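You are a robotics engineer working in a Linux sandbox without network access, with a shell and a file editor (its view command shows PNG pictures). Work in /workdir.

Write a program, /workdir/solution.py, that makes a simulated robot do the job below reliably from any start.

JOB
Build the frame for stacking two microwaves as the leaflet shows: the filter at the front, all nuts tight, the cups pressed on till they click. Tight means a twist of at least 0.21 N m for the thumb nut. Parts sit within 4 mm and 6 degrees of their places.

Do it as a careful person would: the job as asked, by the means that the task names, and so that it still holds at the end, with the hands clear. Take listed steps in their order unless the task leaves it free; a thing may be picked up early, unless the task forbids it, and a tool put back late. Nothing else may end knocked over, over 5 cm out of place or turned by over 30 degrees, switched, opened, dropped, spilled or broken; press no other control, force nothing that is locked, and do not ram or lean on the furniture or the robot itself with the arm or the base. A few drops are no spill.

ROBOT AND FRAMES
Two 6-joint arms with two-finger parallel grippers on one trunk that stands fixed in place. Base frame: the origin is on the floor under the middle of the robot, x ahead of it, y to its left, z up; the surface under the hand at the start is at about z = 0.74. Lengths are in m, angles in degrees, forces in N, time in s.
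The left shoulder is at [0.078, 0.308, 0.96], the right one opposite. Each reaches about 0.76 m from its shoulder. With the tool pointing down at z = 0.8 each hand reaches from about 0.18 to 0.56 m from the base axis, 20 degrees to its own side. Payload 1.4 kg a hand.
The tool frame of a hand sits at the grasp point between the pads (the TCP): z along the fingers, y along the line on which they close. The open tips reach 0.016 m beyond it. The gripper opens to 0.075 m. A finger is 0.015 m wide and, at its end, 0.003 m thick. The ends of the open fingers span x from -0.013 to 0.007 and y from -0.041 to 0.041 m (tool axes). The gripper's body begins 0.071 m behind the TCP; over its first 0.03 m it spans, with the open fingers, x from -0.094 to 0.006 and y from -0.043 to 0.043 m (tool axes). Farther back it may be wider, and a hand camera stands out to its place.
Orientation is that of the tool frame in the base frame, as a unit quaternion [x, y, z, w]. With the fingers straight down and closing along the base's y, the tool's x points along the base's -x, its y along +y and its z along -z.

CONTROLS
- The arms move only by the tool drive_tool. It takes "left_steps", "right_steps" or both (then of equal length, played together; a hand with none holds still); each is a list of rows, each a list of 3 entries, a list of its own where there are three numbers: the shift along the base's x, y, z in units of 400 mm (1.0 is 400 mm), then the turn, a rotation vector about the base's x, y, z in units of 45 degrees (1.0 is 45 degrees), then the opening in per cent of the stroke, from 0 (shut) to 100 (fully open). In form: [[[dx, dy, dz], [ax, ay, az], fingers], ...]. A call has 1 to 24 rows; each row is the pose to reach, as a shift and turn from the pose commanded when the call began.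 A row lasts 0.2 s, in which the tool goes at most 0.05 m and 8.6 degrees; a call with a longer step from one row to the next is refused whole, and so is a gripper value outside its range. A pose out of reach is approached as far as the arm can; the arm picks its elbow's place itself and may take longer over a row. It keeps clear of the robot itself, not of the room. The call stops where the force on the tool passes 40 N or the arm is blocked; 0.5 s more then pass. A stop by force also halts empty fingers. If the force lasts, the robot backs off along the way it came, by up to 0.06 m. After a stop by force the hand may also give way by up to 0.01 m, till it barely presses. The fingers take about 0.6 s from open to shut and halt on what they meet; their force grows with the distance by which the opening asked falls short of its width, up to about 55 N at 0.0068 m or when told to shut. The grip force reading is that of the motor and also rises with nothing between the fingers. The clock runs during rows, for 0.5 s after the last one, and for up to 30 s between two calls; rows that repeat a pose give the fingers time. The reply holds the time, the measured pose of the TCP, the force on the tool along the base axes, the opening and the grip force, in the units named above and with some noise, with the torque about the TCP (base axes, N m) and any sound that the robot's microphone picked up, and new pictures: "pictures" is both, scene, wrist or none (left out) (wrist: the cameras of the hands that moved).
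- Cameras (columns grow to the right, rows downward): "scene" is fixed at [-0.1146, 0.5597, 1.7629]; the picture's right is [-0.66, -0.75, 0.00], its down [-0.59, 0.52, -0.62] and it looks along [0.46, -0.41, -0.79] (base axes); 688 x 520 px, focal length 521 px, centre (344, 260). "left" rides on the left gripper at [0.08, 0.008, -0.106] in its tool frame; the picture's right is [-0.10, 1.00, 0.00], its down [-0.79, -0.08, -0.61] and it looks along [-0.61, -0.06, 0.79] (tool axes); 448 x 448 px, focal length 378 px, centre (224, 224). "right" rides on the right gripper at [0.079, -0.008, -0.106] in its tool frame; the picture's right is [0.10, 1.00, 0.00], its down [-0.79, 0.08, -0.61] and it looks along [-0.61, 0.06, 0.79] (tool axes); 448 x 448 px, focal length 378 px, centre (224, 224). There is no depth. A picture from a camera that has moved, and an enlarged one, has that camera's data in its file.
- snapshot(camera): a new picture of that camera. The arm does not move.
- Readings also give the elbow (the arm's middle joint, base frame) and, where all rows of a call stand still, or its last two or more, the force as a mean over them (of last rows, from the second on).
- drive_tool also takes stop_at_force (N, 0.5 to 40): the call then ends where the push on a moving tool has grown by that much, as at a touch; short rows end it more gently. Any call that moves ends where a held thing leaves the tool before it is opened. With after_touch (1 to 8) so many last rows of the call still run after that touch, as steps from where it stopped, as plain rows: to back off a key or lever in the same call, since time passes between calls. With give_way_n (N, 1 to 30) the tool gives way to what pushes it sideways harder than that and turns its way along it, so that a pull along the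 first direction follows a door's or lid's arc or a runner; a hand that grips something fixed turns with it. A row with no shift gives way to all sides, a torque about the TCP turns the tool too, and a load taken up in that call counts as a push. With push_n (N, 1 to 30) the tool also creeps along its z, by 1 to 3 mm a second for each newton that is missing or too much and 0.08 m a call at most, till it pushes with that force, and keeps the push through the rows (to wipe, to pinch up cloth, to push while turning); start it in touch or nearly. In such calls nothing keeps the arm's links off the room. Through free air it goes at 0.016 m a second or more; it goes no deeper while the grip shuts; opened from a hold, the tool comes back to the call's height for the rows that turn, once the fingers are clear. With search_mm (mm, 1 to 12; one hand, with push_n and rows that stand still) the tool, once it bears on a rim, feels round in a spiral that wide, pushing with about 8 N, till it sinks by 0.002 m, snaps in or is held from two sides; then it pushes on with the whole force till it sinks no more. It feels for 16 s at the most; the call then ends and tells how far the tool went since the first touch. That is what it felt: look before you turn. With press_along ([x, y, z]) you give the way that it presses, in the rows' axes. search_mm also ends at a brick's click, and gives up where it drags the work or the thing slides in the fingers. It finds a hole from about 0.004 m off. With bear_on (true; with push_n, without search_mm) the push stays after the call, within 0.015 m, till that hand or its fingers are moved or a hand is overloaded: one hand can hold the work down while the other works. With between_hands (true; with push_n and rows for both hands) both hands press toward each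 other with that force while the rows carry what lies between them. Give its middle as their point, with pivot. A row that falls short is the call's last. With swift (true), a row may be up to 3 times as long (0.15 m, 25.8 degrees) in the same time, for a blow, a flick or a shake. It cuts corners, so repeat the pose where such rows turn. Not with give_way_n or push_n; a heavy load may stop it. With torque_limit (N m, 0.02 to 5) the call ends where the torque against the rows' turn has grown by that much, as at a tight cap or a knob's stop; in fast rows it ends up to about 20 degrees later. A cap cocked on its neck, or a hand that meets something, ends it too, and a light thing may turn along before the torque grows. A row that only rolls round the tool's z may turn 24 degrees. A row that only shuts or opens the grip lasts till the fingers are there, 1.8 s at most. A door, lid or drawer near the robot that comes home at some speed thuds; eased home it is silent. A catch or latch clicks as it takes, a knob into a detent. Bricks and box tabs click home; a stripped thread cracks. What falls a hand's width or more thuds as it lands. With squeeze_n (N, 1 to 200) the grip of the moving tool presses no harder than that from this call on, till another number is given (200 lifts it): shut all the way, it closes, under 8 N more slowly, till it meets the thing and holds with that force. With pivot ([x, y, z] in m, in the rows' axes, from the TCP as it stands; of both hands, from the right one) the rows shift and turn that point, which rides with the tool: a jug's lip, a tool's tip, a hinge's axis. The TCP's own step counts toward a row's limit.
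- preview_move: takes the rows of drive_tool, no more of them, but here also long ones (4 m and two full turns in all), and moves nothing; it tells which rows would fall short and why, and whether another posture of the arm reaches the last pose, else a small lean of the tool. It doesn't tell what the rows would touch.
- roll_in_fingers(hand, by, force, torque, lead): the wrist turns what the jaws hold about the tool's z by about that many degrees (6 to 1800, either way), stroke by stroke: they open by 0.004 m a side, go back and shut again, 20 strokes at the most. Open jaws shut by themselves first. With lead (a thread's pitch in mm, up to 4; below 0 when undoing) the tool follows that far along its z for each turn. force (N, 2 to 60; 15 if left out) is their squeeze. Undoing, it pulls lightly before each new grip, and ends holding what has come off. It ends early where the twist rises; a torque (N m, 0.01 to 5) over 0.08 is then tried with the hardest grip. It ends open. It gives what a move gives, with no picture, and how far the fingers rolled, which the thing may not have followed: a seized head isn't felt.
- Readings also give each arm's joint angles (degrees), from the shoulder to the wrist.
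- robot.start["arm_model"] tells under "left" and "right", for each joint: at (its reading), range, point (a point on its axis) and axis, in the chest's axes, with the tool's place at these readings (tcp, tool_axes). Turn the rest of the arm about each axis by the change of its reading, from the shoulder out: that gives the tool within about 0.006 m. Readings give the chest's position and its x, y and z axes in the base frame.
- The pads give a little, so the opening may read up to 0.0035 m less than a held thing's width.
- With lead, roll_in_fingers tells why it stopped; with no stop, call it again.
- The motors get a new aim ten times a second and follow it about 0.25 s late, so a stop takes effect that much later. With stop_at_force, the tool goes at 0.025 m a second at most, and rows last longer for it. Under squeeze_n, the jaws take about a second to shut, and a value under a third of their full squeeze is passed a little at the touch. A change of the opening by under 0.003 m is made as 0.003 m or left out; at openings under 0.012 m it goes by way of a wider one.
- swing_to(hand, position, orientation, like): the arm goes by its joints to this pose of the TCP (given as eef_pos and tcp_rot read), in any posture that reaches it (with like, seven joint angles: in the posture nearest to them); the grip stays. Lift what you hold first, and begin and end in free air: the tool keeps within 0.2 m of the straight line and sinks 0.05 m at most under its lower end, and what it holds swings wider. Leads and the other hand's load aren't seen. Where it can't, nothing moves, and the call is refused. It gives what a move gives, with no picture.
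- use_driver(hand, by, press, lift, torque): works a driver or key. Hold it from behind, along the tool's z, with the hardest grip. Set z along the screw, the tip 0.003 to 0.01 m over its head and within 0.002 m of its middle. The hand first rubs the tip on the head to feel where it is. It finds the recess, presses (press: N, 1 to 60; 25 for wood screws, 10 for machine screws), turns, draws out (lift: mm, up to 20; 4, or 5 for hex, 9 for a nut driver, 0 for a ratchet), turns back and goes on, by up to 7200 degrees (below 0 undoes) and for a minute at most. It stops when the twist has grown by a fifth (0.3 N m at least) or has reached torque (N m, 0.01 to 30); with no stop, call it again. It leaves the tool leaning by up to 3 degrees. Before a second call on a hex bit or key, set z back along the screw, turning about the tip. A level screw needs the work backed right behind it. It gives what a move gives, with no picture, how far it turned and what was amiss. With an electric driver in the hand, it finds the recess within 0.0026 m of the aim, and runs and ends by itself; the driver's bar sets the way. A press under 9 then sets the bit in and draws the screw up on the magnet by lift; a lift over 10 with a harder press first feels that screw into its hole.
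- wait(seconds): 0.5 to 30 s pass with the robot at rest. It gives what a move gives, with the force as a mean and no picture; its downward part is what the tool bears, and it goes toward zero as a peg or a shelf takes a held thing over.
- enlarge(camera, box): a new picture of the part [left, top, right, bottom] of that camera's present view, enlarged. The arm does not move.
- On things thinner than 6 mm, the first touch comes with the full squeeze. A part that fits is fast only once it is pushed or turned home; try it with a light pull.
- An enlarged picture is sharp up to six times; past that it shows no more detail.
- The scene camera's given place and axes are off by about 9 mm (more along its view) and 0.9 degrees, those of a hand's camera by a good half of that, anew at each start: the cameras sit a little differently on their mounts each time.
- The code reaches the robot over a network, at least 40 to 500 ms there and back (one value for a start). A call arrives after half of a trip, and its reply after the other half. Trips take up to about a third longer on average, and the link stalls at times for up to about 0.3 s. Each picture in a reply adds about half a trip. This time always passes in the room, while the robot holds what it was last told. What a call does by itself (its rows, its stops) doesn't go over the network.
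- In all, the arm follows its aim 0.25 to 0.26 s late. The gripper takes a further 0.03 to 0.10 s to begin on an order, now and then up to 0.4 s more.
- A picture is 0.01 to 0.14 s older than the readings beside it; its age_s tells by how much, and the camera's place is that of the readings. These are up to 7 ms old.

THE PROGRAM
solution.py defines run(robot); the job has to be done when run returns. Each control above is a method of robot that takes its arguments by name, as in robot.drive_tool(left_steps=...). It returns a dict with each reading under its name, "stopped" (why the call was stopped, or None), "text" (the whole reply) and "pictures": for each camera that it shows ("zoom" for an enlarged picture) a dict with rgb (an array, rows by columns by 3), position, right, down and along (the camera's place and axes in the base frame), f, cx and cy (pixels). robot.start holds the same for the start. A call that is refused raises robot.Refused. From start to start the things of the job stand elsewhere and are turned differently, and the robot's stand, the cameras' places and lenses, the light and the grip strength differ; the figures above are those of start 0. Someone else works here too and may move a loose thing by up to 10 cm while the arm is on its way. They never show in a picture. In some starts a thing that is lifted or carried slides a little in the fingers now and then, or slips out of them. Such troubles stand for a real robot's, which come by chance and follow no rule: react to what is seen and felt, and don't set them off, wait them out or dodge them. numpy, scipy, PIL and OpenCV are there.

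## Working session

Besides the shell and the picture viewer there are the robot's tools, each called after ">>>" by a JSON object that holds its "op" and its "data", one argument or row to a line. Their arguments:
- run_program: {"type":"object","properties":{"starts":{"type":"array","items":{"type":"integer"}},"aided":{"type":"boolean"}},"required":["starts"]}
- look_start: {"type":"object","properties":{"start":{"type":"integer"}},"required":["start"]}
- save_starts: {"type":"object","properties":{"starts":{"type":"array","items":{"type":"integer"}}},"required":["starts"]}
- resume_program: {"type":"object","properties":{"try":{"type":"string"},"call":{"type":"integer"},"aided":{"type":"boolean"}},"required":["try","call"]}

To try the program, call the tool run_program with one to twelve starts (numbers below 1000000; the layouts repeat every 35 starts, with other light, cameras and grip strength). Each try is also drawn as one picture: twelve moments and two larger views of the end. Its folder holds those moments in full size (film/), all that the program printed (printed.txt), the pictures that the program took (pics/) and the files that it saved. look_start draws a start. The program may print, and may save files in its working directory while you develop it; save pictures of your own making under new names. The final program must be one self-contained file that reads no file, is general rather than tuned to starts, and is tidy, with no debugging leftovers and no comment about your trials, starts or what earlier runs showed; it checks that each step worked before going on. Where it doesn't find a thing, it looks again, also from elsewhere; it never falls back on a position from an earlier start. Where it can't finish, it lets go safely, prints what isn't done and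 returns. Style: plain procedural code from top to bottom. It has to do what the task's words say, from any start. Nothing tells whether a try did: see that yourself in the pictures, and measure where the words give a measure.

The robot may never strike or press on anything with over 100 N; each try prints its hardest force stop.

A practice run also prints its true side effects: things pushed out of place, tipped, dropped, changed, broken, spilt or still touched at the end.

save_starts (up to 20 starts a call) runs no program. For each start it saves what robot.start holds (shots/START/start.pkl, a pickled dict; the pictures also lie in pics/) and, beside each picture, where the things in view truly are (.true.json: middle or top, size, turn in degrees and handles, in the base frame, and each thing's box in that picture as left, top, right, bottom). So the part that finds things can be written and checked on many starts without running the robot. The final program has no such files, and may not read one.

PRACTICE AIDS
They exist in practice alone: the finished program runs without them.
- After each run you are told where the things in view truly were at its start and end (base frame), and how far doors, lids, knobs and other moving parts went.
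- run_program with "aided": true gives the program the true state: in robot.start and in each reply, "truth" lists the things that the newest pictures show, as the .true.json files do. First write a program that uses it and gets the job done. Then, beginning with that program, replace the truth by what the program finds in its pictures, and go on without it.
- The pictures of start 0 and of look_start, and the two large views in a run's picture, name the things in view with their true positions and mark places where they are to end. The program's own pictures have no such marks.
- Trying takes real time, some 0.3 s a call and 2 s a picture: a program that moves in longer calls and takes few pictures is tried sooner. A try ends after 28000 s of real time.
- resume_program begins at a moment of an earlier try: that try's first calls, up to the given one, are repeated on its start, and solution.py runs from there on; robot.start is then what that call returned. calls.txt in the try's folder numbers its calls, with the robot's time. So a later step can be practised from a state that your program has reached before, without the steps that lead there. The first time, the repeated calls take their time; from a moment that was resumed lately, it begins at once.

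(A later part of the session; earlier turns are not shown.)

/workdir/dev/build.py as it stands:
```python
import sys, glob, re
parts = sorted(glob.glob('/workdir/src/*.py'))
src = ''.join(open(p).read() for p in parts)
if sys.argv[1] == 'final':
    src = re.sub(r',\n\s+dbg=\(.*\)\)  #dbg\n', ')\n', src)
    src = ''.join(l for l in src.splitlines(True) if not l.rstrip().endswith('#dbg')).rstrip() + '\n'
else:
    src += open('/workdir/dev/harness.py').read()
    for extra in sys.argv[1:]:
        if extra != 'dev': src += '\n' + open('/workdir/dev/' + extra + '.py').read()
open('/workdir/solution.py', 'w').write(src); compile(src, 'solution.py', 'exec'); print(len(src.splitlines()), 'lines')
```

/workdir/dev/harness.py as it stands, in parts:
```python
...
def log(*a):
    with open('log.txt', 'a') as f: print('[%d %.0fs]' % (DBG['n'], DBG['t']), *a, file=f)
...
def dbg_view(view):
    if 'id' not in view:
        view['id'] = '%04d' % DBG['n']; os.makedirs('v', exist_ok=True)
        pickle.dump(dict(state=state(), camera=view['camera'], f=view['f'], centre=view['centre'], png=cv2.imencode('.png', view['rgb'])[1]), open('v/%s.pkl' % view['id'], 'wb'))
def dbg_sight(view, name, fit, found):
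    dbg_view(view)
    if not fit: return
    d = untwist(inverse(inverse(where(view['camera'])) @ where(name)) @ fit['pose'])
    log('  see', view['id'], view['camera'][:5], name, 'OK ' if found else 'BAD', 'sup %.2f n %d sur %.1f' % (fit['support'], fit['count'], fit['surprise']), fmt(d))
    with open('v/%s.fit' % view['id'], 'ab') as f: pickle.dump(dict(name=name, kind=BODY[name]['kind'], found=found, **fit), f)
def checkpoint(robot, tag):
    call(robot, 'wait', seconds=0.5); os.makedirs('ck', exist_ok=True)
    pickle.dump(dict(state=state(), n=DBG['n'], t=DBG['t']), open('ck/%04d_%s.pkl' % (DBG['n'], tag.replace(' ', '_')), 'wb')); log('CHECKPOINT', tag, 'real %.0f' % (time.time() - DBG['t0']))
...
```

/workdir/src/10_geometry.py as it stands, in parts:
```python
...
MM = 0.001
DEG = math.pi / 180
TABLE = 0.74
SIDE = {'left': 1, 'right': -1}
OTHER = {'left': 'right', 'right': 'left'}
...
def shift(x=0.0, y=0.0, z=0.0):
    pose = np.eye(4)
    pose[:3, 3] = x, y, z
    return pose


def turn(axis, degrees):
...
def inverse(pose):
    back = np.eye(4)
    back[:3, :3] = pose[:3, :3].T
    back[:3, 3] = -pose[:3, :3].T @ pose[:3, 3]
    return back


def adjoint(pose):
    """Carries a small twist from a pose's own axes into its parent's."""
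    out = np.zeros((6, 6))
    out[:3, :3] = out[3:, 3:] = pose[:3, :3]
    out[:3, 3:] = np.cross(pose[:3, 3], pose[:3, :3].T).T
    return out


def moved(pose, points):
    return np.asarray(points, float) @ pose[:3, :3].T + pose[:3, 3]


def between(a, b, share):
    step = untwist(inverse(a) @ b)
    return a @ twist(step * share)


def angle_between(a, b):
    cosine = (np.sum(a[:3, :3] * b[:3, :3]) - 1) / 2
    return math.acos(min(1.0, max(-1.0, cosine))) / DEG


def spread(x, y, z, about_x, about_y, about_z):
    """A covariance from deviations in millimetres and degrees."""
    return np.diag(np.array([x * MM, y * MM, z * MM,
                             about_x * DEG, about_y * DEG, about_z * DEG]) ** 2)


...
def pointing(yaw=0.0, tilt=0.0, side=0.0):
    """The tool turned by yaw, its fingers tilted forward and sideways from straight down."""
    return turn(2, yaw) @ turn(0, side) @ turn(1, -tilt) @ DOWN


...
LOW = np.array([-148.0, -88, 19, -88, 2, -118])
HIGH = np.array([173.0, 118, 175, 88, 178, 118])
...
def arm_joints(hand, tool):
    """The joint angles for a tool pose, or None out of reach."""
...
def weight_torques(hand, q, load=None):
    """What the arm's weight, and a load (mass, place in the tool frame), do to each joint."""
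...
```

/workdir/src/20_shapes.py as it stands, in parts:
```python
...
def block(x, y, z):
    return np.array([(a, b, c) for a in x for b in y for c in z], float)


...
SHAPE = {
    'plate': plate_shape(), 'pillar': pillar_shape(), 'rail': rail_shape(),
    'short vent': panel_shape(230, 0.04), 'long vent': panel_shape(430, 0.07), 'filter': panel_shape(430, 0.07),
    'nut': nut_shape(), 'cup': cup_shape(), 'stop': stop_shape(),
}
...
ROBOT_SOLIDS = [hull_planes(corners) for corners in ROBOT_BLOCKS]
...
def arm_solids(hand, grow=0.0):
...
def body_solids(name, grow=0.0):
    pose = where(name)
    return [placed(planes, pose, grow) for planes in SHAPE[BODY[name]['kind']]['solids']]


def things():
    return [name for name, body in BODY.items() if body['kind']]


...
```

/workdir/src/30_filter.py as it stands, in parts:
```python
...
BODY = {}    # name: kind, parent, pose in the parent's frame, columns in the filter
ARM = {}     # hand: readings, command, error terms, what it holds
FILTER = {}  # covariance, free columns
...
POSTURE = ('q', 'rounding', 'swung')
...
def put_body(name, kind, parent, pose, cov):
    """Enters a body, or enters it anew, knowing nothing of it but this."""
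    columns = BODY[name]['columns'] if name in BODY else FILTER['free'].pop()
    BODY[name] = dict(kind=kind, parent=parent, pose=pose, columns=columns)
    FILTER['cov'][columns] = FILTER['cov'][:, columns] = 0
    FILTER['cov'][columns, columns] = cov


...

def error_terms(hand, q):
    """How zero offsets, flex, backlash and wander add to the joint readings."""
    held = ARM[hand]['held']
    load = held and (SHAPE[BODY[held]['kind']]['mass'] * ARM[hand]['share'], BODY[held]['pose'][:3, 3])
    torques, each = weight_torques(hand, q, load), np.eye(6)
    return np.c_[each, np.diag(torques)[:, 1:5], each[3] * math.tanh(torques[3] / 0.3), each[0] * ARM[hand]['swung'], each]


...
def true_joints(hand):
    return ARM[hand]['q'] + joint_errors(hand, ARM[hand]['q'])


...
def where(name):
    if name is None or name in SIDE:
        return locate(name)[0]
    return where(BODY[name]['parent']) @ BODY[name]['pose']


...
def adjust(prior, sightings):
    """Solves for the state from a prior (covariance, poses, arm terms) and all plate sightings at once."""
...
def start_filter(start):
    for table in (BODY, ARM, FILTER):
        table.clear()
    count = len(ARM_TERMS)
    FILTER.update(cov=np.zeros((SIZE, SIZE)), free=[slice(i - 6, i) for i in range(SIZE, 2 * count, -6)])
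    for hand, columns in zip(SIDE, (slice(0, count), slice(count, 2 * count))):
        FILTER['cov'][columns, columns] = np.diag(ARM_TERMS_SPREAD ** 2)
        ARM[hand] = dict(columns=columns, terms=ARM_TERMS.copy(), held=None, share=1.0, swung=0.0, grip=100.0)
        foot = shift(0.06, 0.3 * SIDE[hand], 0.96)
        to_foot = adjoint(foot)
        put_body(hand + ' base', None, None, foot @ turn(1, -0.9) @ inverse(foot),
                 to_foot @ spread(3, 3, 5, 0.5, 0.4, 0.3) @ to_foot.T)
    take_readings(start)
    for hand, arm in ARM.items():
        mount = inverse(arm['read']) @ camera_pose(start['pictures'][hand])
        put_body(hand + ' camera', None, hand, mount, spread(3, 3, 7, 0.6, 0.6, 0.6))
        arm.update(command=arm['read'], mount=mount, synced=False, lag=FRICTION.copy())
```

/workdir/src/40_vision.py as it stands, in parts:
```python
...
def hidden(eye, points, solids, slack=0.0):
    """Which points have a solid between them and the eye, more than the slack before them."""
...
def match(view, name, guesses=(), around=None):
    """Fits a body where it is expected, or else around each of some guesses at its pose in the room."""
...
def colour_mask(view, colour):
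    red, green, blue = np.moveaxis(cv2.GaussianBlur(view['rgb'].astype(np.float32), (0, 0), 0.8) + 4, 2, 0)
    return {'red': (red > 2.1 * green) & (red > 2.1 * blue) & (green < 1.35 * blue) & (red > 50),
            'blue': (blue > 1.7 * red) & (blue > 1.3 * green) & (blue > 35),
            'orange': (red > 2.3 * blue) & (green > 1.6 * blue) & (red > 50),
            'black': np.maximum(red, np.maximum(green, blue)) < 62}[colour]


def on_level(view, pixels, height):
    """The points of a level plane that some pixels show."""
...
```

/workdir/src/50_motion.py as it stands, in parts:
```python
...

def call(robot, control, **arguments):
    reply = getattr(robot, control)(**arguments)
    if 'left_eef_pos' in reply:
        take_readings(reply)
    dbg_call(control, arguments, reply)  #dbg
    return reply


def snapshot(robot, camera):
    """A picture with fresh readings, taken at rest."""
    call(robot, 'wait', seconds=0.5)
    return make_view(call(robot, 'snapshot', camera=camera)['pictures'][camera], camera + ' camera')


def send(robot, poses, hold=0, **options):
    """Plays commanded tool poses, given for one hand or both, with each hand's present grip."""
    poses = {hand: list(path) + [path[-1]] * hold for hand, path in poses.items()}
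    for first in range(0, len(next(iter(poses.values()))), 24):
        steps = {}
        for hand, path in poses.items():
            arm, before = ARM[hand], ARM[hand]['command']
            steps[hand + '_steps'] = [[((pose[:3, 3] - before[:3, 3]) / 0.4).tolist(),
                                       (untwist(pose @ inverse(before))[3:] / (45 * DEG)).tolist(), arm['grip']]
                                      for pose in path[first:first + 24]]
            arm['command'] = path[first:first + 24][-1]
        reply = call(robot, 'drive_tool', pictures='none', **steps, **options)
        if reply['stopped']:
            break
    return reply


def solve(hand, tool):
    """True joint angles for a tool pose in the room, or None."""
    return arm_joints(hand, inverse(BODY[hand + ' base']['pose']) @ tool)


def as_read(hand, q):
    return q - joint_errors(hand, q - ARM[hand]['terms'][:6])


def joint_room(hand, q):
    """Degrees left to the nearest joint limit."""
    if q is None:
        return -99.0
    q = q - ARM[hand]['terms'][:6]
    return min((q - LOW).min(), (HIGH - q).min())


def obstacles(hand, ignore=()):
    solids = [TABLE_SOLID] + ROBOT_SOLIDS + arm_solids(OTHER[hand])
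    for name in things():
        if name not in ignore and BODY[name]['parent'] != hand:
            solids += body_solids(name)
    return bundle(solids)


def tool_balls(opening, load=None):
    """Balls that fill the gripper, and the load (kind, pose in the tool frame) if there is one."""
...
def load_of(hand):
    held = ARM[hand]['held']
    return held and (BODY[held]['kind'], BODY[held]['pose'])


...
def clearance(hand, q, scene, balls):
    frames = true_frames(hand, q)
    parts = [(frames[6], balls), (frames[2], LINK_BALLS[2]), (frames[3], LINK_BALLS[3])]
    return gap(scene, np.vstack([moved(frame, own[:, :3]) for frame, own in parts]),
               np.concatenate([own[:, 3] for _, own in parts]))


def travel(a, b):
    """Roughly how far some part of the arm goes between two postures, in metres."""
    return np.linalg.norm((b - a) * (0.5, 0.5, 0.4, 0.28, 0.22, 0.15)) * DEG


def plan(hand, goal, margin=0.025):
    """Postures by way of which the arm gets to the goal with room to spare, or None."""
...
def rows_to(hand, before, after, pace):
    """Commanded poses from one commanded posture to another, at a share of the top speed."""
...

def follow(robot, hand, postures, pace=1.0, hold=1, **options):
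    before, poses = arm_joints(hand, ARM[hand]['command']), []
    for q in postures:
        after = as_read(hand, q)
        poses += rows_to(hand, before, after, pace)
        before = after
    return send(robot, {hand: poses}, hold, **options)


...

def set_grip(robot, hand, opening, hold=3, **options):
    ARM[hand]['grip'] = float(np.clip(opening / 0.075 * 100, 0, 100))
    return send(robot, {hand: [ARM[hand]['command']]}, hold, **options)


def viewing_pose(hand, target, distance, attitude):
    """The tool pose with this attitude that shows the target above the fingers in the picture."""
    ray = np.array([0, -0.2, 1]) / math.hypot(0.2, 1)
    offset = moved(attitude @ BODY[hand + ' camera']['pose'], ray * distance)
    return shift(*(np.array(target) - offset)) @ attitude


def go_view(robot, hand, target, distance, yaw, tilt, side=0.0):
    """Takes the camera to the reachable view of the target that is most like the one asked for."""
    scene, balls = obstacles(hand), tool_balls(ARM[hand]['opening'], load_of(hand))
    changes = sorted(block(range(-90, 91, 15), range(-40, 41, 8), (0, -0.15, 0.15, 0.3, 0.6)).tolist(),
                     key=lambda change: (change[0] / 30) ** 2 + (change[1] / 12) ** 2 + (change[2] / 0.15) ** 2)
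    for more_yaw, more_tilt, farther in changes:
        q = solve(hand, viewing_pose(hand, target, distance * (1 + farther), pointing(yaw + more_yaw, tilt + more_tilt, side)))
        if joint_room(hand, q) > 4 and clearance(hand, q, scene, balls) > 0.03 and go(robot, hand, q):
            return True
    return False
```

```bash
cd /workdir; python3 - <<'E'
p='src/50_motion.py'; s=open(p).read()
s=s.replace('''def call(robot, control, **arguments):
''','''FRICTION = np.outer((-1, 1), (0.3, 0.6, 0.5, 0.35, 0.35, 0.3))  # by how much each joint trails, either way
STIFFNESS = np.array([80, 80, 80, 10, 10, 10]) * DEG
LEVER = np.array([0.5, 0.5, 0.4, 0.28, 0.22, 0.15]) * DEG


class Setback(Exception):
    """A step did not work out."""


def call(robot, control, **arguments):
''')
s=s.replace('''        reply = call(robot, 'drive_tool', pictures='none', **steps, **options)
        if reply['stopped']:
            break
    return reply
''','''        reply = call(robot, 'drive_tool', pictures='none', **steps, **options)
        if reply['stopped'] or 'out of reach' in reply['text'] or 'push_n' in options:
            for hand in poses:
                ARM[hand].update(command=ARM[hand]['read'], synced=False)
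            break
    return reply


def synchronise(robot, hand):
    """Makes the commanded pose known again after a stop; the tool must be in free air."""
    arm = ARM[hand]
    if not arm['synced']:
        call(robot, 'swing_to', hand=hand, position=arm['read'][:3, 3].tolist(),
             orientation=Rotation.from_matrix(arm['read'][:3, :3]).as_quat().tolist())
        arm.update(synced=True)
''').replace('''    if not arm['synced']:
        call(robot, 'swing_to', hand=hand, position=arm['read'][:3, 3].tolist(),
             orientation=Rotation.from_matrix(arm['read'][:3, :3]).as_quat().tolist())
        arm.update(synced=True)
''','''    if not arm['synced']:
        pose = arm['command']
        call(robot, 'swing_to', hand=hand, position=pose[:3, 3].tolist(),
             orientation=Rotation.from_matrix(pose[:3, :3]).as_quat().tolist())
        arm['synced'] = True
''')
s=s.replace("    return np.linalg.norm((b - a) * (0.5, 0.5, 0.4, 0.28, 0.22, 0.15)) * DEG","    return np.linalg.norm((b - a) * LEVER)")
a=s.index('def follow('); b=s.index('def set_grip')
s=s[:a]+'''def sag(hand, q):
    """What has to be added to the joints' commands to bear the load."""
    return (weight_torques(hand, q) - weight_torques(hand, q, weight_of(hand))) / STIFFNESS


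def commands(hand, postures, pace):
    """Commanded poses that lead the arm through true postures, ahead of it by what its joints trail."""
    arm = ARM[hand]
    postures = [as_read(hand, q) for q in [solve(hand, where(hand))] + postures]
    before, poses = arm_joints(hand, arm['command']), []
    ahead, turned = before - postures[0] - sag(hand, postures[0]), postures[0]
    for q in postures[1:]:
        moving = np.abs(q - turned) * LEVER > 0.15 * MM
        arm['way'] = np.where(moving, np.sign(q - turned), arm['way'] * (len(poses) > 0))
        ahead = np.where(moving, arm['lag'][(arm['way'] > 0) * 1, range(6)], ahead)
        turned = np.where(moving, q, turned)
        after = np.clip(q + ahead + sag(hand, q), LOW, HIGH)
        poses += rows_to(hand, before, after, pace)
        before = after
    return poses


def go(robot, hand, q, pace=1.0):
    way = plan(hand, q)
    if way:
        send(robot, {hand: commands(hand, way, pace)}, 1)
    return bool(way)


def line(hand, goal, step):
    """True postures along the straight way to a tool pose."""
    start = where(hand)
    count = int(max(np.linalg.norm(goal[:3, 3] - start[:3, 3]), angle_between(start, goal) * 0.004) / step) + 1
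    postures = [solve(hand, between(start, goal, (i + 1) / count)) for i in range(count)]
    if min(joint_room(hand, q) for q in postures) < -2:
        raise Setback('a pose is out of reach')
    return postures


def glide(robot, hand, goal, step=0.02, hold=1, **options):
    return send(robot, {hand: commands(hand, line(hand, goal, step), 1.0)}, hold, **options)


def miss(hand, goal, point=(0, 0, 0)):
    """How far a point of the tool is from where the goal has it, and by how many degrees the tool is off."""
    return moved(where(hand), point) - moved(goal, point), angle_between(where(hand), goal)


def settle(robot, hand, goal, point=(0, 0, 0), near=0.4 * MM, degrees=0.4, tries=5):
    """Corrects the tool's pose in free air till a point of it stands over its goal."""
    arm = ARM[hand]
    for _ in range(tries):
        off, angle = miss(hand, goal, point)
        if np.linalg.norm(off * (1, 1, 0.4)) < near and angle < degrees:
            return True
        glide(robot, hand, goal)
        short = np.clip(solve(hand, goal) - solve(hand, where(hand)), -0.5, 0.5)
        arm['lag'] += short * np.abs(arm['way']) * (0.35 + 0.15 * np.outer((-1, 1), arm['way']))
    return False


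'''+s[b:]
open(p,'w').write(s)
p='src/30_filter.py'; s=open(p).read()
s=s.replace('''def error_terms(hand, q):
    """How zero offsets, flex, backlash and wander add to the joint readings."""
    held = ARM[hand]['held']
    load = held and (SHAPE[BODY[held]['kind']]['mass'] * ARM[hand]['share'], BODY[held]['pose'][:3, 3])
    torques, each = weight_torques(hand, q, load), np.eye(6)
''','''def weight_of(hand):
    held = ARM[hand]['held']
    return held and (SHAPE[BODY[held]['kind']]['mass'] * ARM[hand]['share'], BODY[held]['pose'][:3, 3])


def error_terms(hand, q):
    """How zero offsets, flex, backlash and wander add to the joint readings."""
    torques, each = weight_torques(hand, q, weight_of(hand)), np.eye(6)
''')
s=s.replace("synced=False, lag=FRICTION.copy())","synced=False, lag=FRICTION.copy(), way=np.zeros(6))")
open(p,'w').write(s)
E
cat > src/60_survey.py <<'E'
# ---------------------------------------------------------------- finding the plate and calibrating

PARK = np.array([-35.0, -15, 95, 75, 90, 0])
# Point of the plate, distance, yaw, tilt and sideways tilt of the left hand's views of it.
PLATE_VIEWS = [((-0.09, 0.03), 0.36, -50, -10, 0), ((-0.1, 0.17), 0.27, -10, -20, 0), ((-0.1, 0.15), 0.3, -100, -15, 0),
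               ((0.1, 0.18), 0.3, -50, 0, 0), ((0.12, 0.2), 0.28, 15, 15, 0), ((0.1, 0.2), 0.3, -10, 0, 25),
               ((-0.09, 0.17), 0.27, 45, -10, 0), ((0.0, 0.15), 0.33, -20, 0, -25), ((-0.1, -0.12), 0.33, -75, 20, 0)]


def park(robot, hand):
    if travel(true_joints(hand), PARK) > 0.05:
        go(robot, hand, PARK)


def label_in(view):
    """The plate's pose in the room as its red label gives it, or None."""
    mask = cv2.morphologyEx(np.uint8(colour_mask(view, 'red')), cv2.MORPH_CLOSE, np.ones((9, 9), np.uint8))
    for contour in cv2.findContours(mask, cv2.RETR_EXTERNAL, cv2.CHAIN_APPROX_NONE)[0]:
        points = on_level(view, contour[:, 0] + 0.5, TABLE + 3 * MM)
        (x, y), (narrow, wide), angle = cv2.minAreaRect(np.float32(points[:, :2]))
        if narrow > wide:
            narrow, wide, angle = wide, narrow, angle + 90
        if 0.03 < narrow < 0.055 and 0.115 < wide < 0.17:
            return shift(x, y, TABLE) @ turn(2, (angle + 90) % 180 - 90) @ shift(0.09)
    return None


def calibrate(robot):
    """Finds the plate, and the errors of both arms and cameras from views of it."""
    put_body('plate', 'plate', None, shift(0.43, 0, TABLE), spread(80, 80, 0.01, 0.001, 0.001, 10))
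    prior = (FILTER['cov'].copy(), {name: body['pose'] for name, body in BODY.items()},
             {hand: arm['terms'].copy() for hand, arm in ARM.items()})
    sightings = []

    def note(hand, fit):
        sightings.append((hand, {key: ARM[hand][key] for key in POSTURE}, fit))
        adjust(prior, sightings)

    for hand, s in SIDE.items():
        park(robot, OTHER[hand])
        for x, y in ((0.34, 0), (0.3, 0.12), (0.3, -0.12), (0.42, 0.1), (0.42, -0.1)):
            target = moved(where('plate'), (-0.09, 0, 0)) if sightings else (x, y, TABLE)
            view = look(robot, hand, target, 0.36, -50 * s, -10)
            pose = view and label_in(view)
            if pose is not None:
                label = adjoint(shift(-0.09))
                note(hand, dict(pose=inverse(where(view['camera'])) @ pose, pull=np.zeros(6),
                                information=np.linalg.inv(label @ spread(4, 4, 15, 30, 30, 2.5) @ label.T)))
                break
        if not sightings:
            raise Setback('the plate is not to be seen')
        seen = 0
        for number, ((x, y), distance, yaw, tilt, side) in enumerate(PLATE_VIEWS * 2):
            if number:
                view = look(robot, hand, moved(where('plate'), (x, s * y, 0.01)), distance, s * yaw, tilt, s * side)
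            fit = view and match(view, 'plate')
            dbg_sight(view, 'plate', fit, fit and fit['support'] > 0.78)  #dbg
            if fit and fit['support'] > 0.78:
                note(hand, fit)
                seen += 1
            if seen >= 7 and number >= len(PLATE_VIEWS) - 1:
                break
        if seen < 4:
            raise Setback('the %s hand cannot make out the plate' % hand)


E
python3 - <<'E'
p='/workdir/src/50_motion.py'; s=open(p).read()
a=s.index('def go_view')
s=s[:a]+'''def look(robot, hand, target, distance, yaw, tilt, side=0.0, name=None):
    """A picture of a point, from the reachable place with a clear view that is most like the one asked for."""
    scene, balls = obstacles(hand), tool_balls(ARM[hand]['opening'], load_of(hand))
    screens = ROBOT_SOLIDS + arm_solids(OTHER[hand]) + [
        planes for other in things() if other not in (name, ARM[hand]['held']) for planes in body_solids(other)]
    changes = block(range(-120, 121, 15), range(-48, 49, 8), (0, -0.15, 0.15, 0.3, 0.6, 1.0))
    for more_yaw, more_tilt, farther in changes[np.argsort(np.sum((changes / (30, 12, 0.15)) ** 2, axis=1))]:
        tool = viewing_pose(hand, target, distance * (1 + farther), pointing(yaw + more_yaw, tilt + more_tilt, side))
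        q = solve(hand, tool)
        if joint_room(hand, q) < 4 or clearance(hand, q, scene, balls) < 0.025:
            continue
        eye = (tool @ BODY[hand + ' camera']['pose'])[:3, 3]
        if not hidden(eye, np.array([target], float), screens, 0.025)[0] and go(robot, hand, q):
            return snapshot(robot, hand)
    return None


'''
open(p,'w').write(s)
E
cat > dev/e5.py <<'E'
SPOTS = [(0.25, 0.42), (0.25, 0.68), (0.45, 0.68), (0.45, 0.42), (0.66, 0.56), (0.66, 0.3)]
def run(robot):
    start_filter(robot.start)
    for h in SIDE: synchronise(robot, h)
    calibrate(robot); checkpoint(robot, 'calibrated')
    P = where('plate'); log('plate', P[:3, 3])
    for hand in ('right', 'left'):
        s = SIDE[hand]; park(robot, OTHER[hand])
        for x, y in SPOTS:
            y = s * y + P[1, 3] * 0.7
            v = look(robot, hand, (x, y, TABLE), 0.4, math.degrees(math.atan2(y - 0.3 * s, x - 0.06)) * 0.7, -20)
            if v: dbg_view(v); log('survey', v['id'], x, y)
        for tag, t, d, yaw, tilt in (('rail front', (-0.13, 0.33, 0.03), 0.25, 60, -10), ('rail rear', (0.15, 0.33, 0.03), 0.25, 40, 0), ('vent', (0, 0.4, 0.03), 0.25, 90, 15), ('vent', (0, 0.4, 0.03), 0.25, -80, 15),
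                ('long', (0.22, 0.15, 0.03), 0.27, 0, 20), ('filter', (-0.22, 0.15, 0.03), 0.27, -110, 0)):
            v = look(robot, hand, moved(P, (t[0], s * t[1], t[2])), d, s * yaw, tilt)
            if v: dbg_view(v); log(tag, v['id'])
    # servo test
    hand = 'left'; rng = np.random.default_rng(0)
    for p, yaw, tilt in (((0.3, 0.23, 0.9), 0, 0), ((0.58, 0.23, 0.9), 0, 30), ((0.45, 0.05, 0.9), -80, 10)):
        G = shift(*p) @ pointing(yaw, tilt); go(robot, hand, solve(hand, shift(z=0.03) @ G))
        for k in range(4):
            out = []
            for i in range(4):
                settle(robot, hand, G, tries=1, near=0); o, a = miss(hand, G); out.append('%.1f %.1f %.1f|%.2f' % (*(o / MM), a))
            for dz in (4, 12):
                D = shift(z=-dz * MM) @ G; glide(robot, hand, D, 0.004); o, a = miss(hand, D); out.append('dn %.1f %.1f %.1f|%.2f' % (*(o / MM), a))
            log('settle', '  '.join(out)); G = shift(*rng.normal(size=3) * MM) @ G
        log(ARM[hand]['lag'])
E
python3 dev/build.py e5
```

```text
1148 lines
```

>>> {"op": "run_program", "data": {
  "starts": [0,1,3,5,8,11,15,16,19,6]
}}

```text
start 0: the program ran to its end; ended at 259 s after 207 calls; force stops 0; side effects: none; picture: runs/016_start0/film.png
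truly, at the start (base frame, m): stacking plate middle [0.495, 0.01, 0.781], turned -89.0 degrees; air filter middle [0.263, 0.022, 0.772], turned -94.0 degrees; short vent panel middle [0.488, 0.4, 0.772], turned 0.0 degrees; top rail middle [0.497, 0.325, 0.768], turned -90.0 degrees; rear stop middle [0.444, 0.512, 0.772], turned -13.0 degrees; corner pillar middle [0.485, 0.642, 0.765], turned 26.0 degrees; corner pillar middle [0.642, 0.497, 0.765], turned -77.0 degrees; long vent panel middle [0.706, -0.015, 0.772], turned -93.0 degrees; short vent panel middle [0.506, -0.382, 0.772], turned -2.0 degrees; top rail middle [0.518, -0.307, 0.768], turned -92.0 degrees; rear stop middle [0.259, -0.616, 0.764], turned -58.0 degrees; corner pillar middle [0.284, -0.382, 0.765], turned 95.0 degrees; corner pillar middle [0.461, -0.655, 0.765], turned 165.0 degrees; thumb nut middle [0.318, 0.565, 0.755], turned -48.0 degrees; foot cup middle [0.502, 0.556, 0.757], turned -90.0 degrees; thumb nut middle [0.394, 0.549, 0.755], turned 10.0 degrees
truly, at the end (base frame, m): stacking plate middle [0.495, 0.01, 0.781], turned -89.0 degrees; air filter middle [0.263, 0.022, 0.772], turned -94.0 degrees; short vent panel middle [0.488, 0.4, 0.772], turned 0.0 degrees; top rail middle [0.497, 0.325, 0.768], turned -90.0 degrees; rear stop middle [0.444, 0.512, 0.772], turned -13.0 degrees; corner pillar middle [0.485, 0.642, 0.765], turned 26.0 degrees; corner pillar middle [0.642, 0.497, 0.765], turned -77.0 degrees; long vent panel middle [0.706, -0.015, 0.772], turned -93.0 degrees; short vent panel middle [0.506, -0.382, 0.772], turned -2.0 degrees; top rail middle [0.518, -0.307, 0.768], turned -92.0 degrees; rear stop middle [0.259, -0.616, 0.764], turned -58.0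 degrees; corner pillar middle [0.284, -0.382, 0.765], turned 95.0 degrees; corner pillar middle [0.461, -0.655, 0.765], turned 165.0 degrees; thumb nut middle [0.318, 0.565, 0.755], turned -48.0 degrees; foot cup middle [0.502, 0.556, 0.757], turned -90.0 degrees; thumb nut middle [0.394, 0.549, 0.755], turned 10.0 degrees

start 1: the program ran to its end; ended at 270 s after 207 calls; force stops 0; side effects: none; picture: runs/016_start1/film.png
truly, at the start (base frame, m): stacking plate middle [0.438, 0.003, 0.781], turned -86.0 degrees; air filter middle [0.215, 0.063, 0.772], turned -95.0 degrees; short vent panel middle [0.492, 0.398, 0.772], turned -2.0 degrees; top rail middle [0.497, 0.322, 0.768], turned -92.0 degrees; rear stop middle [0.77, 0.434, 0.764], turned 3.0 degrees; corner pillar middle [0.219, 0.579, 0.765], turned -117.0 degrees; corner pillar middle [0.315, 0.467, 0.773], turned 24.0 degrees; long vent panel middle [0.662, -0.039, 0.772], turned -92.0 degrees; short vent panel middle [0.466, -0.396, 0.772], turned -2.0 degrees; top rail middle [0.478, -0.321, 0.768], turned -92.0 degrees; rear stop middle [0.222, -0.556, 0.764], turned -29.0 degrees; corner pillar middle [0.489, -0.636, 0.765], turned -14.0 degrees; corner pillar middle [0.311, -0.641, 0.765], turned -34.0 degrees; thumb nut middle [0.298, 0.537, 0.755], turned -90.0 degrees; foot cup middle [0.442, 0.543, 0.757], turned 24.0 degrees; thumb nut middle [0.369, 0.555, 0.755], turned 13.0 degrees
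truly, at the end (base frame, m): stacking plate middle [0.438, 0.003, 0.781], turned -86.0 degrees; air filter middle [0.215, 0.063, 0.772], turned -95.0 degrees; short vent panel middle [0.492, 0.398, 0.772], turned -2.0 degrees; top rail middle [0.497, 0.322, 0.768], turned -92.0 degrees; rear stop middle [0.77, 0.434, 0.764], turned 3.0 degrees; corner pillar middle [0.219, 0.579, 0.765], turned -117.0 degrees; corner pillar middle [0.315, 0.467, 0.773], turned 24.0 degrees; long vent panel middle [0.662, -0.039, 0.772], turned -92.0 degrees; short vent panel middle [0.466, -0.396, 0.772], turned -2.0 degrees; top rail middle [0.478, -0.321, 0.768], turned -92.0 degrees; rear stop middle [0.222, -0.556, 0.764], turned -29.0 degrees; corner pillar middle [0.489, -0.636, 0.765], turned -14.0 degrees; corner pillar middle [0.311, -0.641, 0.765], turned -34.0 degrees; thumb nut middle [0.298, 0.537, 0.755], turned -90.0 degrees; foot cup middle [0.442, 0.543, 0.757], turned 24.0 degrees; thumb nut middle [0.369, 0.555, 0.755], turned 13.0 degrees

start 3: the program ran to its end; ended at 269 s after 210 calls; force stops 0; side effects: none; picture: runs/016_start3/film.png
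truly, at the start (base frame, m): stacking plate middle [0.45, 0.118, 0.781], turned -91.0 degrees; air filter middle [0.217, 0.097, 0.772], turned -94.0 degrees; short vent panel middle [0.438, 0.503, 0.772], turned -1.0 degrees; top rail middle [0.446, 0.427, 0.768], turned -91.0 degrees; rear stop middle [0.534, 0.652, 0.772], turned -46.0 degrees; corner pillar middle [0.232, 0.554, 0.765], turned -104.0 degrees; corner pillar middle [0.33, 0.759, 0.765], turned -15.0 degrees; long vent panel middle [0.67, 0.14, 0.772], turned -89.0 degrees; short vent panel middle [0.465, -0.281, 0.772], turned -3.0 degrees; top rail middle [0.477, -0.206, 0.768], turned -93.0 degrees; rear stop middle [0.313, -0.279, 0.747], turned 168.0 degrees; corner pillar middle [0.359, -0.519, 0.765], turned 147.0 degrees; corner pillar middle [0.748, -0.264, 0.765], turned 10.0 degrees; thumb nut middle [0.31, 0.645, 0.755], turned -91.0 degrees; foot cup middle [0.446, 0.658, 0.757], turned -127.0 degrees; thumb nut middle [0.375, 0.644, 0.755], turned -91.0 degrees
truly, at the end (base frame, m): stacking plate middle [0.45, 0.118, 0.781], turned -91.0 degrees; air filter middle [0.217, 0.097, 0.772], turned -94.0 degrees; short vent panel middle [0.438, 0.503, 0.772], turned -1.0 degrees; top rail middle [0.446, 0.427, 0.768], turned -91.0 degrees; rear stop middle [0.534, 0.652, 0.772], turned -46.0 degrees; corner pillar middle [0.232, 0.554, 0.765], turned -104.0 degrees; corner pillar middle [0.33, 0.759, 0.765], turned -15.0 degrees; long vent panel middle [0.67, 0.14, 0.772], turned -89.0 degrees; short vent panel middle [0.465, -0.281, 0.772], turned -3.0 degrees; top rail middle [0.477, -0.206, 0.768], turned -93.0 degrees; corner pillar middle [0.359, -0.519, 0.765], turned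 147.0 degrees; corner pillar middle [0.748, -0.264, 0.765], turned 10.0 degrees; thumb nut middle [0.31, 0.645, 0.755], turned -91.0 degrees; foot cup middle [0.446, 0.658, 0.757], turned -127.0 degrees; thumb nut middle [0.375, 0.644, 0.755], turned -91.0 degrees; foot cup middle [0.464, 0.575, 0.757], turned -91.0 degrees

start 5: the program ran to its end; ended at 281 s after 210 calls; force stops 0; side effects: none; picture: runs/016_start5/film.png
truly, at the start (base frame, m): stacking plate middle [0.45, 0.091, 0.781], turned -89.0 degrees; air filter middle [0.223, 0.111, 0.772], turned -95.0 degrees; short vent panel middle [0.439, 0.489, 0.772], turned -1.0 degrees; top rail middle [0.446, 0.414, 0.768], turned -91.0 degrees; rear stop middle [0.711, 0.353, 0.764], turned 147.0 degrees; corner pillar middle [0.368, 0.733, 0.765], turned 146.0 degrees; corner pillar middle [0.269, 0.525, 0.769], turned 2.0 degrees; long vent panel middle [0.68, 0.054, 0.772], turned -83.0 degrees; short vent panel middle [0.414, -0.297, 0.772], turned -2.0 degrees; top rail middle [0.425, -0.223, 0.768], turned -92.0 degrees; rear stop middle [0.673, -0.339, 0.764], turned 173.0 degrees; corner pillar middle [0.419, -0.522, 0.765], turned -150.0 degrees; corner pillar middle [0.354, -0.538, 0.765], turned -6.0 degrees; thumb nut middle [0.237, 0.643, 0.747], turned 21.0 degrees; foot cup middle [0.468, 0.653, 0.757], turned 99.0 degrees; thumb nut middle [0.363, 0.637, 0.755], turned -90.0 degrees
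truly, at the end (base frame, m): stacking plate middle [0.45, 0.091, 0.781], turned -89.0 degrees; air filter middle [0.223, 0.111, 0.772], turned -95.0 degrees; top rail middle [0.446, 0.414, 0.768], turned -91.0 degrees; corner pillar middle [0.368, 0.733, 0.765], turned 146.0 degrees; long vent panel middle [0.68, 0.054, 0.772], turned -83.0 degrees; top rail middle [0.425, -0.223, 0.768], turned -92.0 degrees; rear stop middle [0.673, -0.339, 0.764], turned 173.0 degrees; corner pillar middle [0.419, -0.522, 0.765], turned -150.0 degrees; corner pillar middle [0.354, -0.538, 0.765], turned -6.0 degrees; thumb nut middle [0.237, 0.643, 0.747], turned 21.0 degrees; thumb nut middle [0.363, 0.637, 0.755], turned -90.0 degrees; thumb nut middle [0.263, -0.423, 0.755], turned 113.0 degrees; foot cup middle [0.448, -0.367, 0.757], turned -91.0 degrees; thumb nut middle [0.357, -0.433, 0.755], turned -91.0 degrees; foot cup middle [0.447, -0.437, 0.757], turned -91.0 degrees; panel rest middle [0.223, 0.111, 0.751], turned -95.0 degrees

start 8: the program ran to its end; ended at 277 s after 207 calls; force stops 0; side effects: none; picture: runs/016_start8/film.png
truly, at the start (base frame, m): stacking plate middle [0.477, 0.05, 0.781], turned -89.0 degrees; air filter middle [0.272, -0.027, 0.772], turned -87.0 degrees; short vent panel middle [0.525, 0.439, 0.772], turned 0.0 degrees; top rail middle [0.534, 0.364, 0.768], turned -90.0 degrees; rear stop middle [0.709, 0.533, 0.764], turned -145.0 degrees; corner pillar middle [0.315, 0.603, 0.773], turned 104.0 degrees; corner pillar middle [0.324, 0.459, 0.765], turned -28.0 degrees; long vent panel middle [0.713, 0.064, 0.772], turned -89.0 degrees; short vent panel middle [0.609, -0.339, 0.772], turned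 -1.0 degrees; top rail middle [0.618, -0.264, 0.768], turned -91.0 degrees; rear stop middle [0.521, -0.534, 0.764], turned 1.0 degrees; corner pillar middle [0.685, -0.465, 0.765], turned 71.0 degrees; corner pillar middle [0.353, -0.548, 0.765], turned -164.0 degrees; thumb nut middle [0.364, 0.67, 0.755], turned -6.0 degrees; foot cup middle [0.506, 0.621, 0.757], turned -102.0 degrees; thumb nut middle [0.43, 0.64, 0.756], turned -134.0 degrees
truly, at the end (base frame, m): stacking plate middle [0.477, 0.05, 0.781], turned -89.0 degrees; air filter middle [0.272, -0.027, 0.772], turned -87.0 degrees; short vent panel middle [0.525, 0.439, 0.772], turned 0.0 degrees; top rail middle [0.534, 0.364, 0.768], turned -90.0 degrees; rear stop middle [0.709, 0.533, 0.764], turned -145.0 degrees; corner pillar middle [0.315, 0.603, 0.773], turned 104.0 degrees; corner pillar middle [0.324, 0.459, 0.765], turned -28.0 degrees; long vent panel middle [0.713, 0.064, 0.772], turned -89.0 degrees; short vent panel middle [0.609, -0.339, 0.772], turned -1.0 degrees; top rail middle [0.618, -0.264, 0.768], turned -91.0 degrees; rear stop middle [0.521, -0.534, 0.764], turned 1.0 degrees; corner pillar middle [0.685, -0.465, 0.765], turned 71.0 degrees; corner pillar middle [0.353, -0.548, 0.765], turned -164.0 degrees; thumb nut middle [0.364, 0.67, 0.755], turned -6.0 degrees; foot cup middle [0.506, 0.621, 0.757], turned -102.0 degrees; thumb nut middle [0.43, 0.64, 0.756], turned -134.0 degrees

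start 11: the program ran to its end; ended at 265 s after 207 calls; force stops 0; side effects: none; picture: runs/016_start11/film.png
truly, at the start (base frame, m): stacking plate middle [0.435, -0.005, 0.781], turned -91.0 degrees; air filter middle [0.23, 0.014, 0.772], turned -92.0 degrees; short vent panel middle [0.413, 0.405, 0.772], turned -2.0 degrees; top rail middle [0.418, 0.329, 0.768], turned -92.0 degrees; rear stop middle [0.652, 0.275, 0.764], turned 4.0 degrees; corner pillar middle [0.287, 0.525, 0.769], turned -107.0 degrees; corner pillar middle [0.429, 0.635, 0.765], turned 27.0 degrees; long vent panel middle [0.636, -0.024, 0.772], turned -90.0 degrees; short vent panel middle [0.422, -0.41, 0.772], turned 1.0 degrees; top rail middle [0.429, -0.335, 0.768], turned -89.0 degrees; rear stop middle [0.669, -0.517, 0.764], turned 16.0 degrees; corner pillar middle [0.491, -0.586, 0.769], turned 117.0 degrees; corner pillar middle [0.621, -0.419, 0.765], turned -85.0 degrees; thumb nut middle [0.356, 0.532, 0.755], turned 138.0 degrees; foot cup middle [0.494, 0.541, 0.757], turned -92.0 degrees; thumb nut middle [0.404, 0.54, 0.755], turned -92.0 degrees
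truly, at the end (base frame, m): stacking plate middle [0.435, -0.005, 0.781], turned -91.0 degrees; air filter middle [0.23, 0.014, 0.772], turned -92.0 degrees; short vent panel middle [0.413, 0.405, 0.772], turned -2.0 degrees; top rail middle [0.418, 0.329, 0.768], turned -92.0 degrees; rear stop middle [0.652, 0.275, 0.764], turned 4.0 degrees; corner pillar middle [0.287, 0.525, 0.769], turned -107.0 degrees; corner pillar middle [0.429, 0.635, 0.765], turned 27.0 degrees; long vent panel middle [0.636, -0.024, 0.772], turned -90.0 degrees; short vent panel middle [0.422, -0.41, 0.772], turned 1.0 degrees; top rail middle [0.429, -0.335, 0.768], turned -89.0 degrees; rear stop middle [0.669, -0.517, 0.764], turned 16.0 degrees; corner pillar middle [0.491, -0.586, 0.769], turned 117.0 degrees; corner pillar middle [0.621, -0.419, 0.765], turned -85.0 degrees; thumb nut middle [0.356, 0.532, 0.755], turned 138.0 degrees; foot cup middle [0.494, 0.541, 0.757], turned -92.0 degrees; thumb nut middle [0.404, 0.54, 0.755], turned -92.0 degrees

start 15: the program ran to its end; ended at 257 s after 207 calls; force stops 0; side effects: none; picture: runs/016_start15/film.png
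truly, at the start (base frame, m): stacking plate middle [0.429, -0.091, 0.781], turned -92.0 degrees; air filter middle [0.208, -0.093, 0.772], turned -92.0 degrees; short vent panel middle [0.438, 0.3, 0.772], turned 0.0 degrees; top rail middle [0.447, 0.225, 0.768], turned -90.0 degrees; rear stop middle [0.581, 0.377, 0.772], turned 141.0 degrees; corner pillar middle [0.613, 0.463, 0.77], turned 42.0 degrees; corner pillar middle [0.211, 0.329, 0.765], turned 93.0 degrees; long vent panel middle [0.668, -0.094, 0.772], turned -97.0 degrees; short vent panel middle [0.412, -0.488, 0.772], turned -2.0 degrees; top rail middle [0.423, -0.413, 0.768], turned -92.0 degrees; rear stop middle [0.596, -0.556, 0.758], turned -3.0 degrees; corner pillar middle [0.455, -0.728, 0.765], turned -148.0 degrees; corner pillar middle [0.611, -0.483, 0.765], turned 171.0 degrees; thumb nut middle [0.304, 0.453, 0.751], turned 93.0 degrees; foot cup middle [0.512, 0.479, 0.757], turned -13.0 degrees; thumb nut middle [0.424, 0.457, 0.756], turned 1.0 degrees
truly, at the end (base frame, m): stacking plate middle [0.429, -0.091, 0.781], turned -92.0 degrees; air filter middle [0.208, -0.093, 0.772], turned -92.0 degrees; short vent panel middle [0.438, 0.3, 0.772], turned 0.0 degrees; top rail middle [0.447, 0.225, 0.768], turned -90.0 degrees; rear stop middle [0.581, 0.377, 0.772], turned 141.0 degrees; corner pillar middle [0.613, 0.463, 0.77], turned 42.0 degrees; corner pillar middle [0.211, 0.329, 0.765], turned 93.0 degrees; long vent panel middle [0.668, -0.094, 0.772], turned -97.0 degrees; short vent panel middle [0.412, -0.488, 0.772], turned -2.0 degrees; top rail middle [0.423, -0.413, 0.768], turned -92.0 degrees; rear stop middle [0.596, -0.556, 0.758], turned -3.0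 degrees; corner pillar middle [0.455, -0.728, 0.765], turned -148.0 degrees; corner pillar middle [0.611, -0.483, 0.765], turned 171.0 degrees; thumb nut middle [0.304, 0.453, 0.751], turned 93.0 degrees; foot cup middle [0.512, 0.479, 0.757], turned -13.0 degrees; thumb nut middle [0.424, 0.457, 0.756], turned 1.0 degrees

start 16: the program ran to its end; ended at 254 s after 208 calls; force stops 0; side effects: none; picture: runs/016_start16/film.png
truly, at the start (base frame, m): stacking plate middle [0.374, -0.004, 0.781], turned -91.0 degrees; air filter middle [0.175, -0.062, 0.772], turned -93.0 degrees; short vent panel middle [0.499, 0.393, 0.772], turned 0.0 degrees; top rail middle [0.507, 0.318, 0.768], turned -90.0 degrees; rear stop middle [0.154, 0.513, 0.764], turned -173.0 degrees; corner pillar middle [0.223, 0.347, 0.765], turned -120.0 degrees; corner pillar middle [0.602, 0.469, 0.765], turned 166.0 degrees; long vent panel middle [0.613, -0.015, 0.772], turned -84.0 degrees; short vent panel middle [0.36, -0.402, 0.772], turned -3.0 degrees; top rail middle [0.373, -0.327, 0.768], turned -93.0 degrees; corner pillar middle [0.174, -0.529, 0.765], turned -63.0 degrees; corner pillar middle [0.484, -0.587, 0.769], turned -125.0 degrees; thumb nut middle [0.248, 0.537, 0.755], turned -90.0 degrees; foot cup middle [0.403, 0.54, 0.757], turned -90.0 degrees; thumb nut middle [0.313, 0.537, 0.755], turned -90.0 degrees; foot cup middle [0.403, 0.47, 0.757], turned -90.0 degrees
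truly, at the end (base frame, m): stacking plate middle [0.374, -0.004, 0.781], turned -91.0 degrees; air filter middle [0.175, -0.062, 0.772], turned -93.0 degrees; short vent panel middle [0.499, 0.393, 0.772], turned 0.0 degrees; top rail middle [0.507, 0.318, 0.768], turned -90.0 degrees; rear stop middle [0.154, 0.513, 0.764], turned -173.0 degrees; corner pillar middle [0.223, 0.347, 0.765], turned -120.0 degrees; corner pillar middle [0.602, 0.469, 0.765], turned 166.0 degrees; long vent panel middle [0.613, -0.015, 0.772], turned -84.0 degrees; short vent panel middle [0.36, -0.402, 0.772], turned -3.0 degrees; top rail middle [0.373, -0.327, 0.768], turned -93.0 degrees; rear stop middle [0.389, -0.608, 0.764], turned -138.0 degrees; corner pillar middle [0.174, -0.529, 0.765], turned -63.0 degrees; corner pillar middle [0.484, -0.587, 0.769], turned -125.0 degrees; thumb nut middle [0.248, 0.537, 0.755], turned -90.0 degrees; foot cup middle [0.403, 0.54, 0.757], turned -90.0 degrees; thumb nut middle [0.313, 0.537, 0.755], turned -90.0 degrees

start 19: the program ran to its end; ended at 277 s after 207 calls; force stops 0; side effects: none; picture: runs/016_start19/film.png
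truly, at the start (base frame, m): stacking plate middle [0.449, -0.041, 0.781], turned -88.0 degrees; air filter middle [0.216, -0.039, 0.772], turned -92.0 degrees; short vent panel middle [0.452, 0.359, 0.772], turned -1.0 degrees; top rail middle [0.459, 0.284, 0.768], turned -91.0 degrees; rear stop middle [0.526, 0.569, 0.747], turned -6.0 degrees; corner pillar middle [0.255, 0.358, 0.765], turned 60.0 degrees; corner pillar middle [0.445, 0.567, 0.765], turned 24.0 degrees; long vent panel middle [0.678, -0.009, 0.772], turned -90.0 degrees; short vent panel middle [0.454, -0.442, 0.772], turned 0.0 degrees; top rail middle [0.462, -0.367, 0.768], turned -90.0 degrees; rear stop middle [0.375, -0.673, 0.764], turned -155.0 degrees; corner pillar middle [0.278, -0.448, 0.765], turned -178.0 degrees; corner pillar middle [0.553, -0.634, 0.77], turned -23.0 degrees; thumb nut middle [0.298, 0.487, 0.755], turned -90.0 degrees; foot cup middle [0.441, 0.503, 0.757], turned 82.0 degrees; thumb nut middle [0.363, 0.487, 0.755], turned -90.0 degrees
truly, at the end (base frame, m): stacking plate middle [0.449, -0.041, 0.781], turned -88.0 degrees; air filter middle [0.216, -0.039, 0.772], turned -92.0 degrees; short vent panel middle [0.452, 0.359, 0.772], turned -1.0 degrees; top rail middle [0.459, 0.284, 0.768], turned -91.0 degrees; rear stop middle [0.526, 0.569, 0.747], turned -6.0 degrees; corner pillar middle [0.255, 0.358, 0.765], turned 60.0 degrees; corner pillar middle [0.445, 0.567, 0.765], turned 24.0 degrees; long vent panel middle [0.678, -0.009, 0.772], turned -90.0 degrees; short vent panel middle [0.454, -0.442, 0.772], turned 0.0 degrees; top rail middle [0.462, -0.367, 0.768], turned -90.0 degrees; rear stop middle [0.375, -0.673, 0.764], turned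 -155.0 degrees; corner pillar middle [0.278, -0.448, 0.765], turned -178.0 degrees; corner pillar middle [0.553, -0.634, 0.77], turned -23.0 degrees; thumb nut middle [0.298, 0.487, 0.755], turned -90.0 degrees; foot cup middle [0.441, 0.503, 0.757], turned 82.0 degrees; thumb nut middle [0.363, 0.487, 0.755], turned -90.0 degrees

start 6: the program ran to its end; ended at 297 s after 207 calls; force stops 0; side effects: none; picture: runs/016_start6/film.png
truly, at the start (base frame, m): stacking plate middle [0.412, 0.018, 0.781], turned -90.0 degrees; air filter middle [0.182, 0.015, 0.772], turned -88.0 degrees; short vent panel middle [0.309, 0.407, 0.772], turned 0.0 degrees; top rail middle [0.318, 0.332, 0.768], turned -90.0 degrees; rear stop middle [0.558, 0.532, 0.764], turned -140.0 degrees; corner pillar middle [0.443, 0.623, 0.765], turned 86.0 degrees; corner pillar middle [0.254, 0.466, 0.773], turned 6.0 degrees; long vent panel middle [0.625, 0.003, 0.772], turned -92.0 degrees; short vent panel middle [0.456, -0.383, 0.772], turned 7.0 degrees; top rail middle [0.455, -0.308, 0.768], turned -83.0 degrees; corner pillar middle [0.183, -0.346, 0.765], turned -152.0 degrees; corner pillar middle [0.578, -0.454, 0.765], turned -104.0 degrees; thumb nut middle [0.182, 0.461, 0.747], turned 165.0 degrees; foot cup middle [0.403, 0.54, 0.757], turned -90.0 degrees; thumb nut middle [0.313, 0.537, 0.755], turned -90.0 degrees; foot cup middle [0.403, 0.47, 0.757], turned -90.0 degrees
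truly, at the end (base frame, m): stacking plate middle [0.412, 0.018, 0.781], turned -90.0 degrees; air filter middle [0.182, 0.015, 0.772], turned -88.0 degrees; short vent panel middle [0.309, 0.407, 0.772], turned 0.0 degrees; top rail middle [0.318, 0.332, 0.768], turned -90.0 degrees; rear stop middle [0.558, 0.532, 0.764], turned -140.0 degrees; corner pillar middle [0.443, 0.623, 0.765], turned 86.0 degrees; corner pillar middle [0.254, 0.466, 0.773], turned 6.0 degrees; long vent panel middle [0.625, 0.003, 0.772], turned -92.0 degrees; short vent panel middle [0.456, -0.383, 0.772], turned 7.0 degrees; top rail middle [0.455, -0.308, 0.768], turned -83.0 degrees; rear stop middle [0.412, -0.644, 0.764], turned 49.0 degrees; corner pillar middle [0.183, -0.346, 0.765], turned -152.0 degrees; corner pillar middle [0.578, -0.454, 0.765], turned -104.0 degrees; thumb nut middle [0.182, 0.461, 0.747], turned 165.0 degrees; foot cup middle [0.403, 0.54, 0.757], turned -90.0 degrees; thumb nut middle [0.313, 0.537, 0.755], turned -90.0 degrees
```

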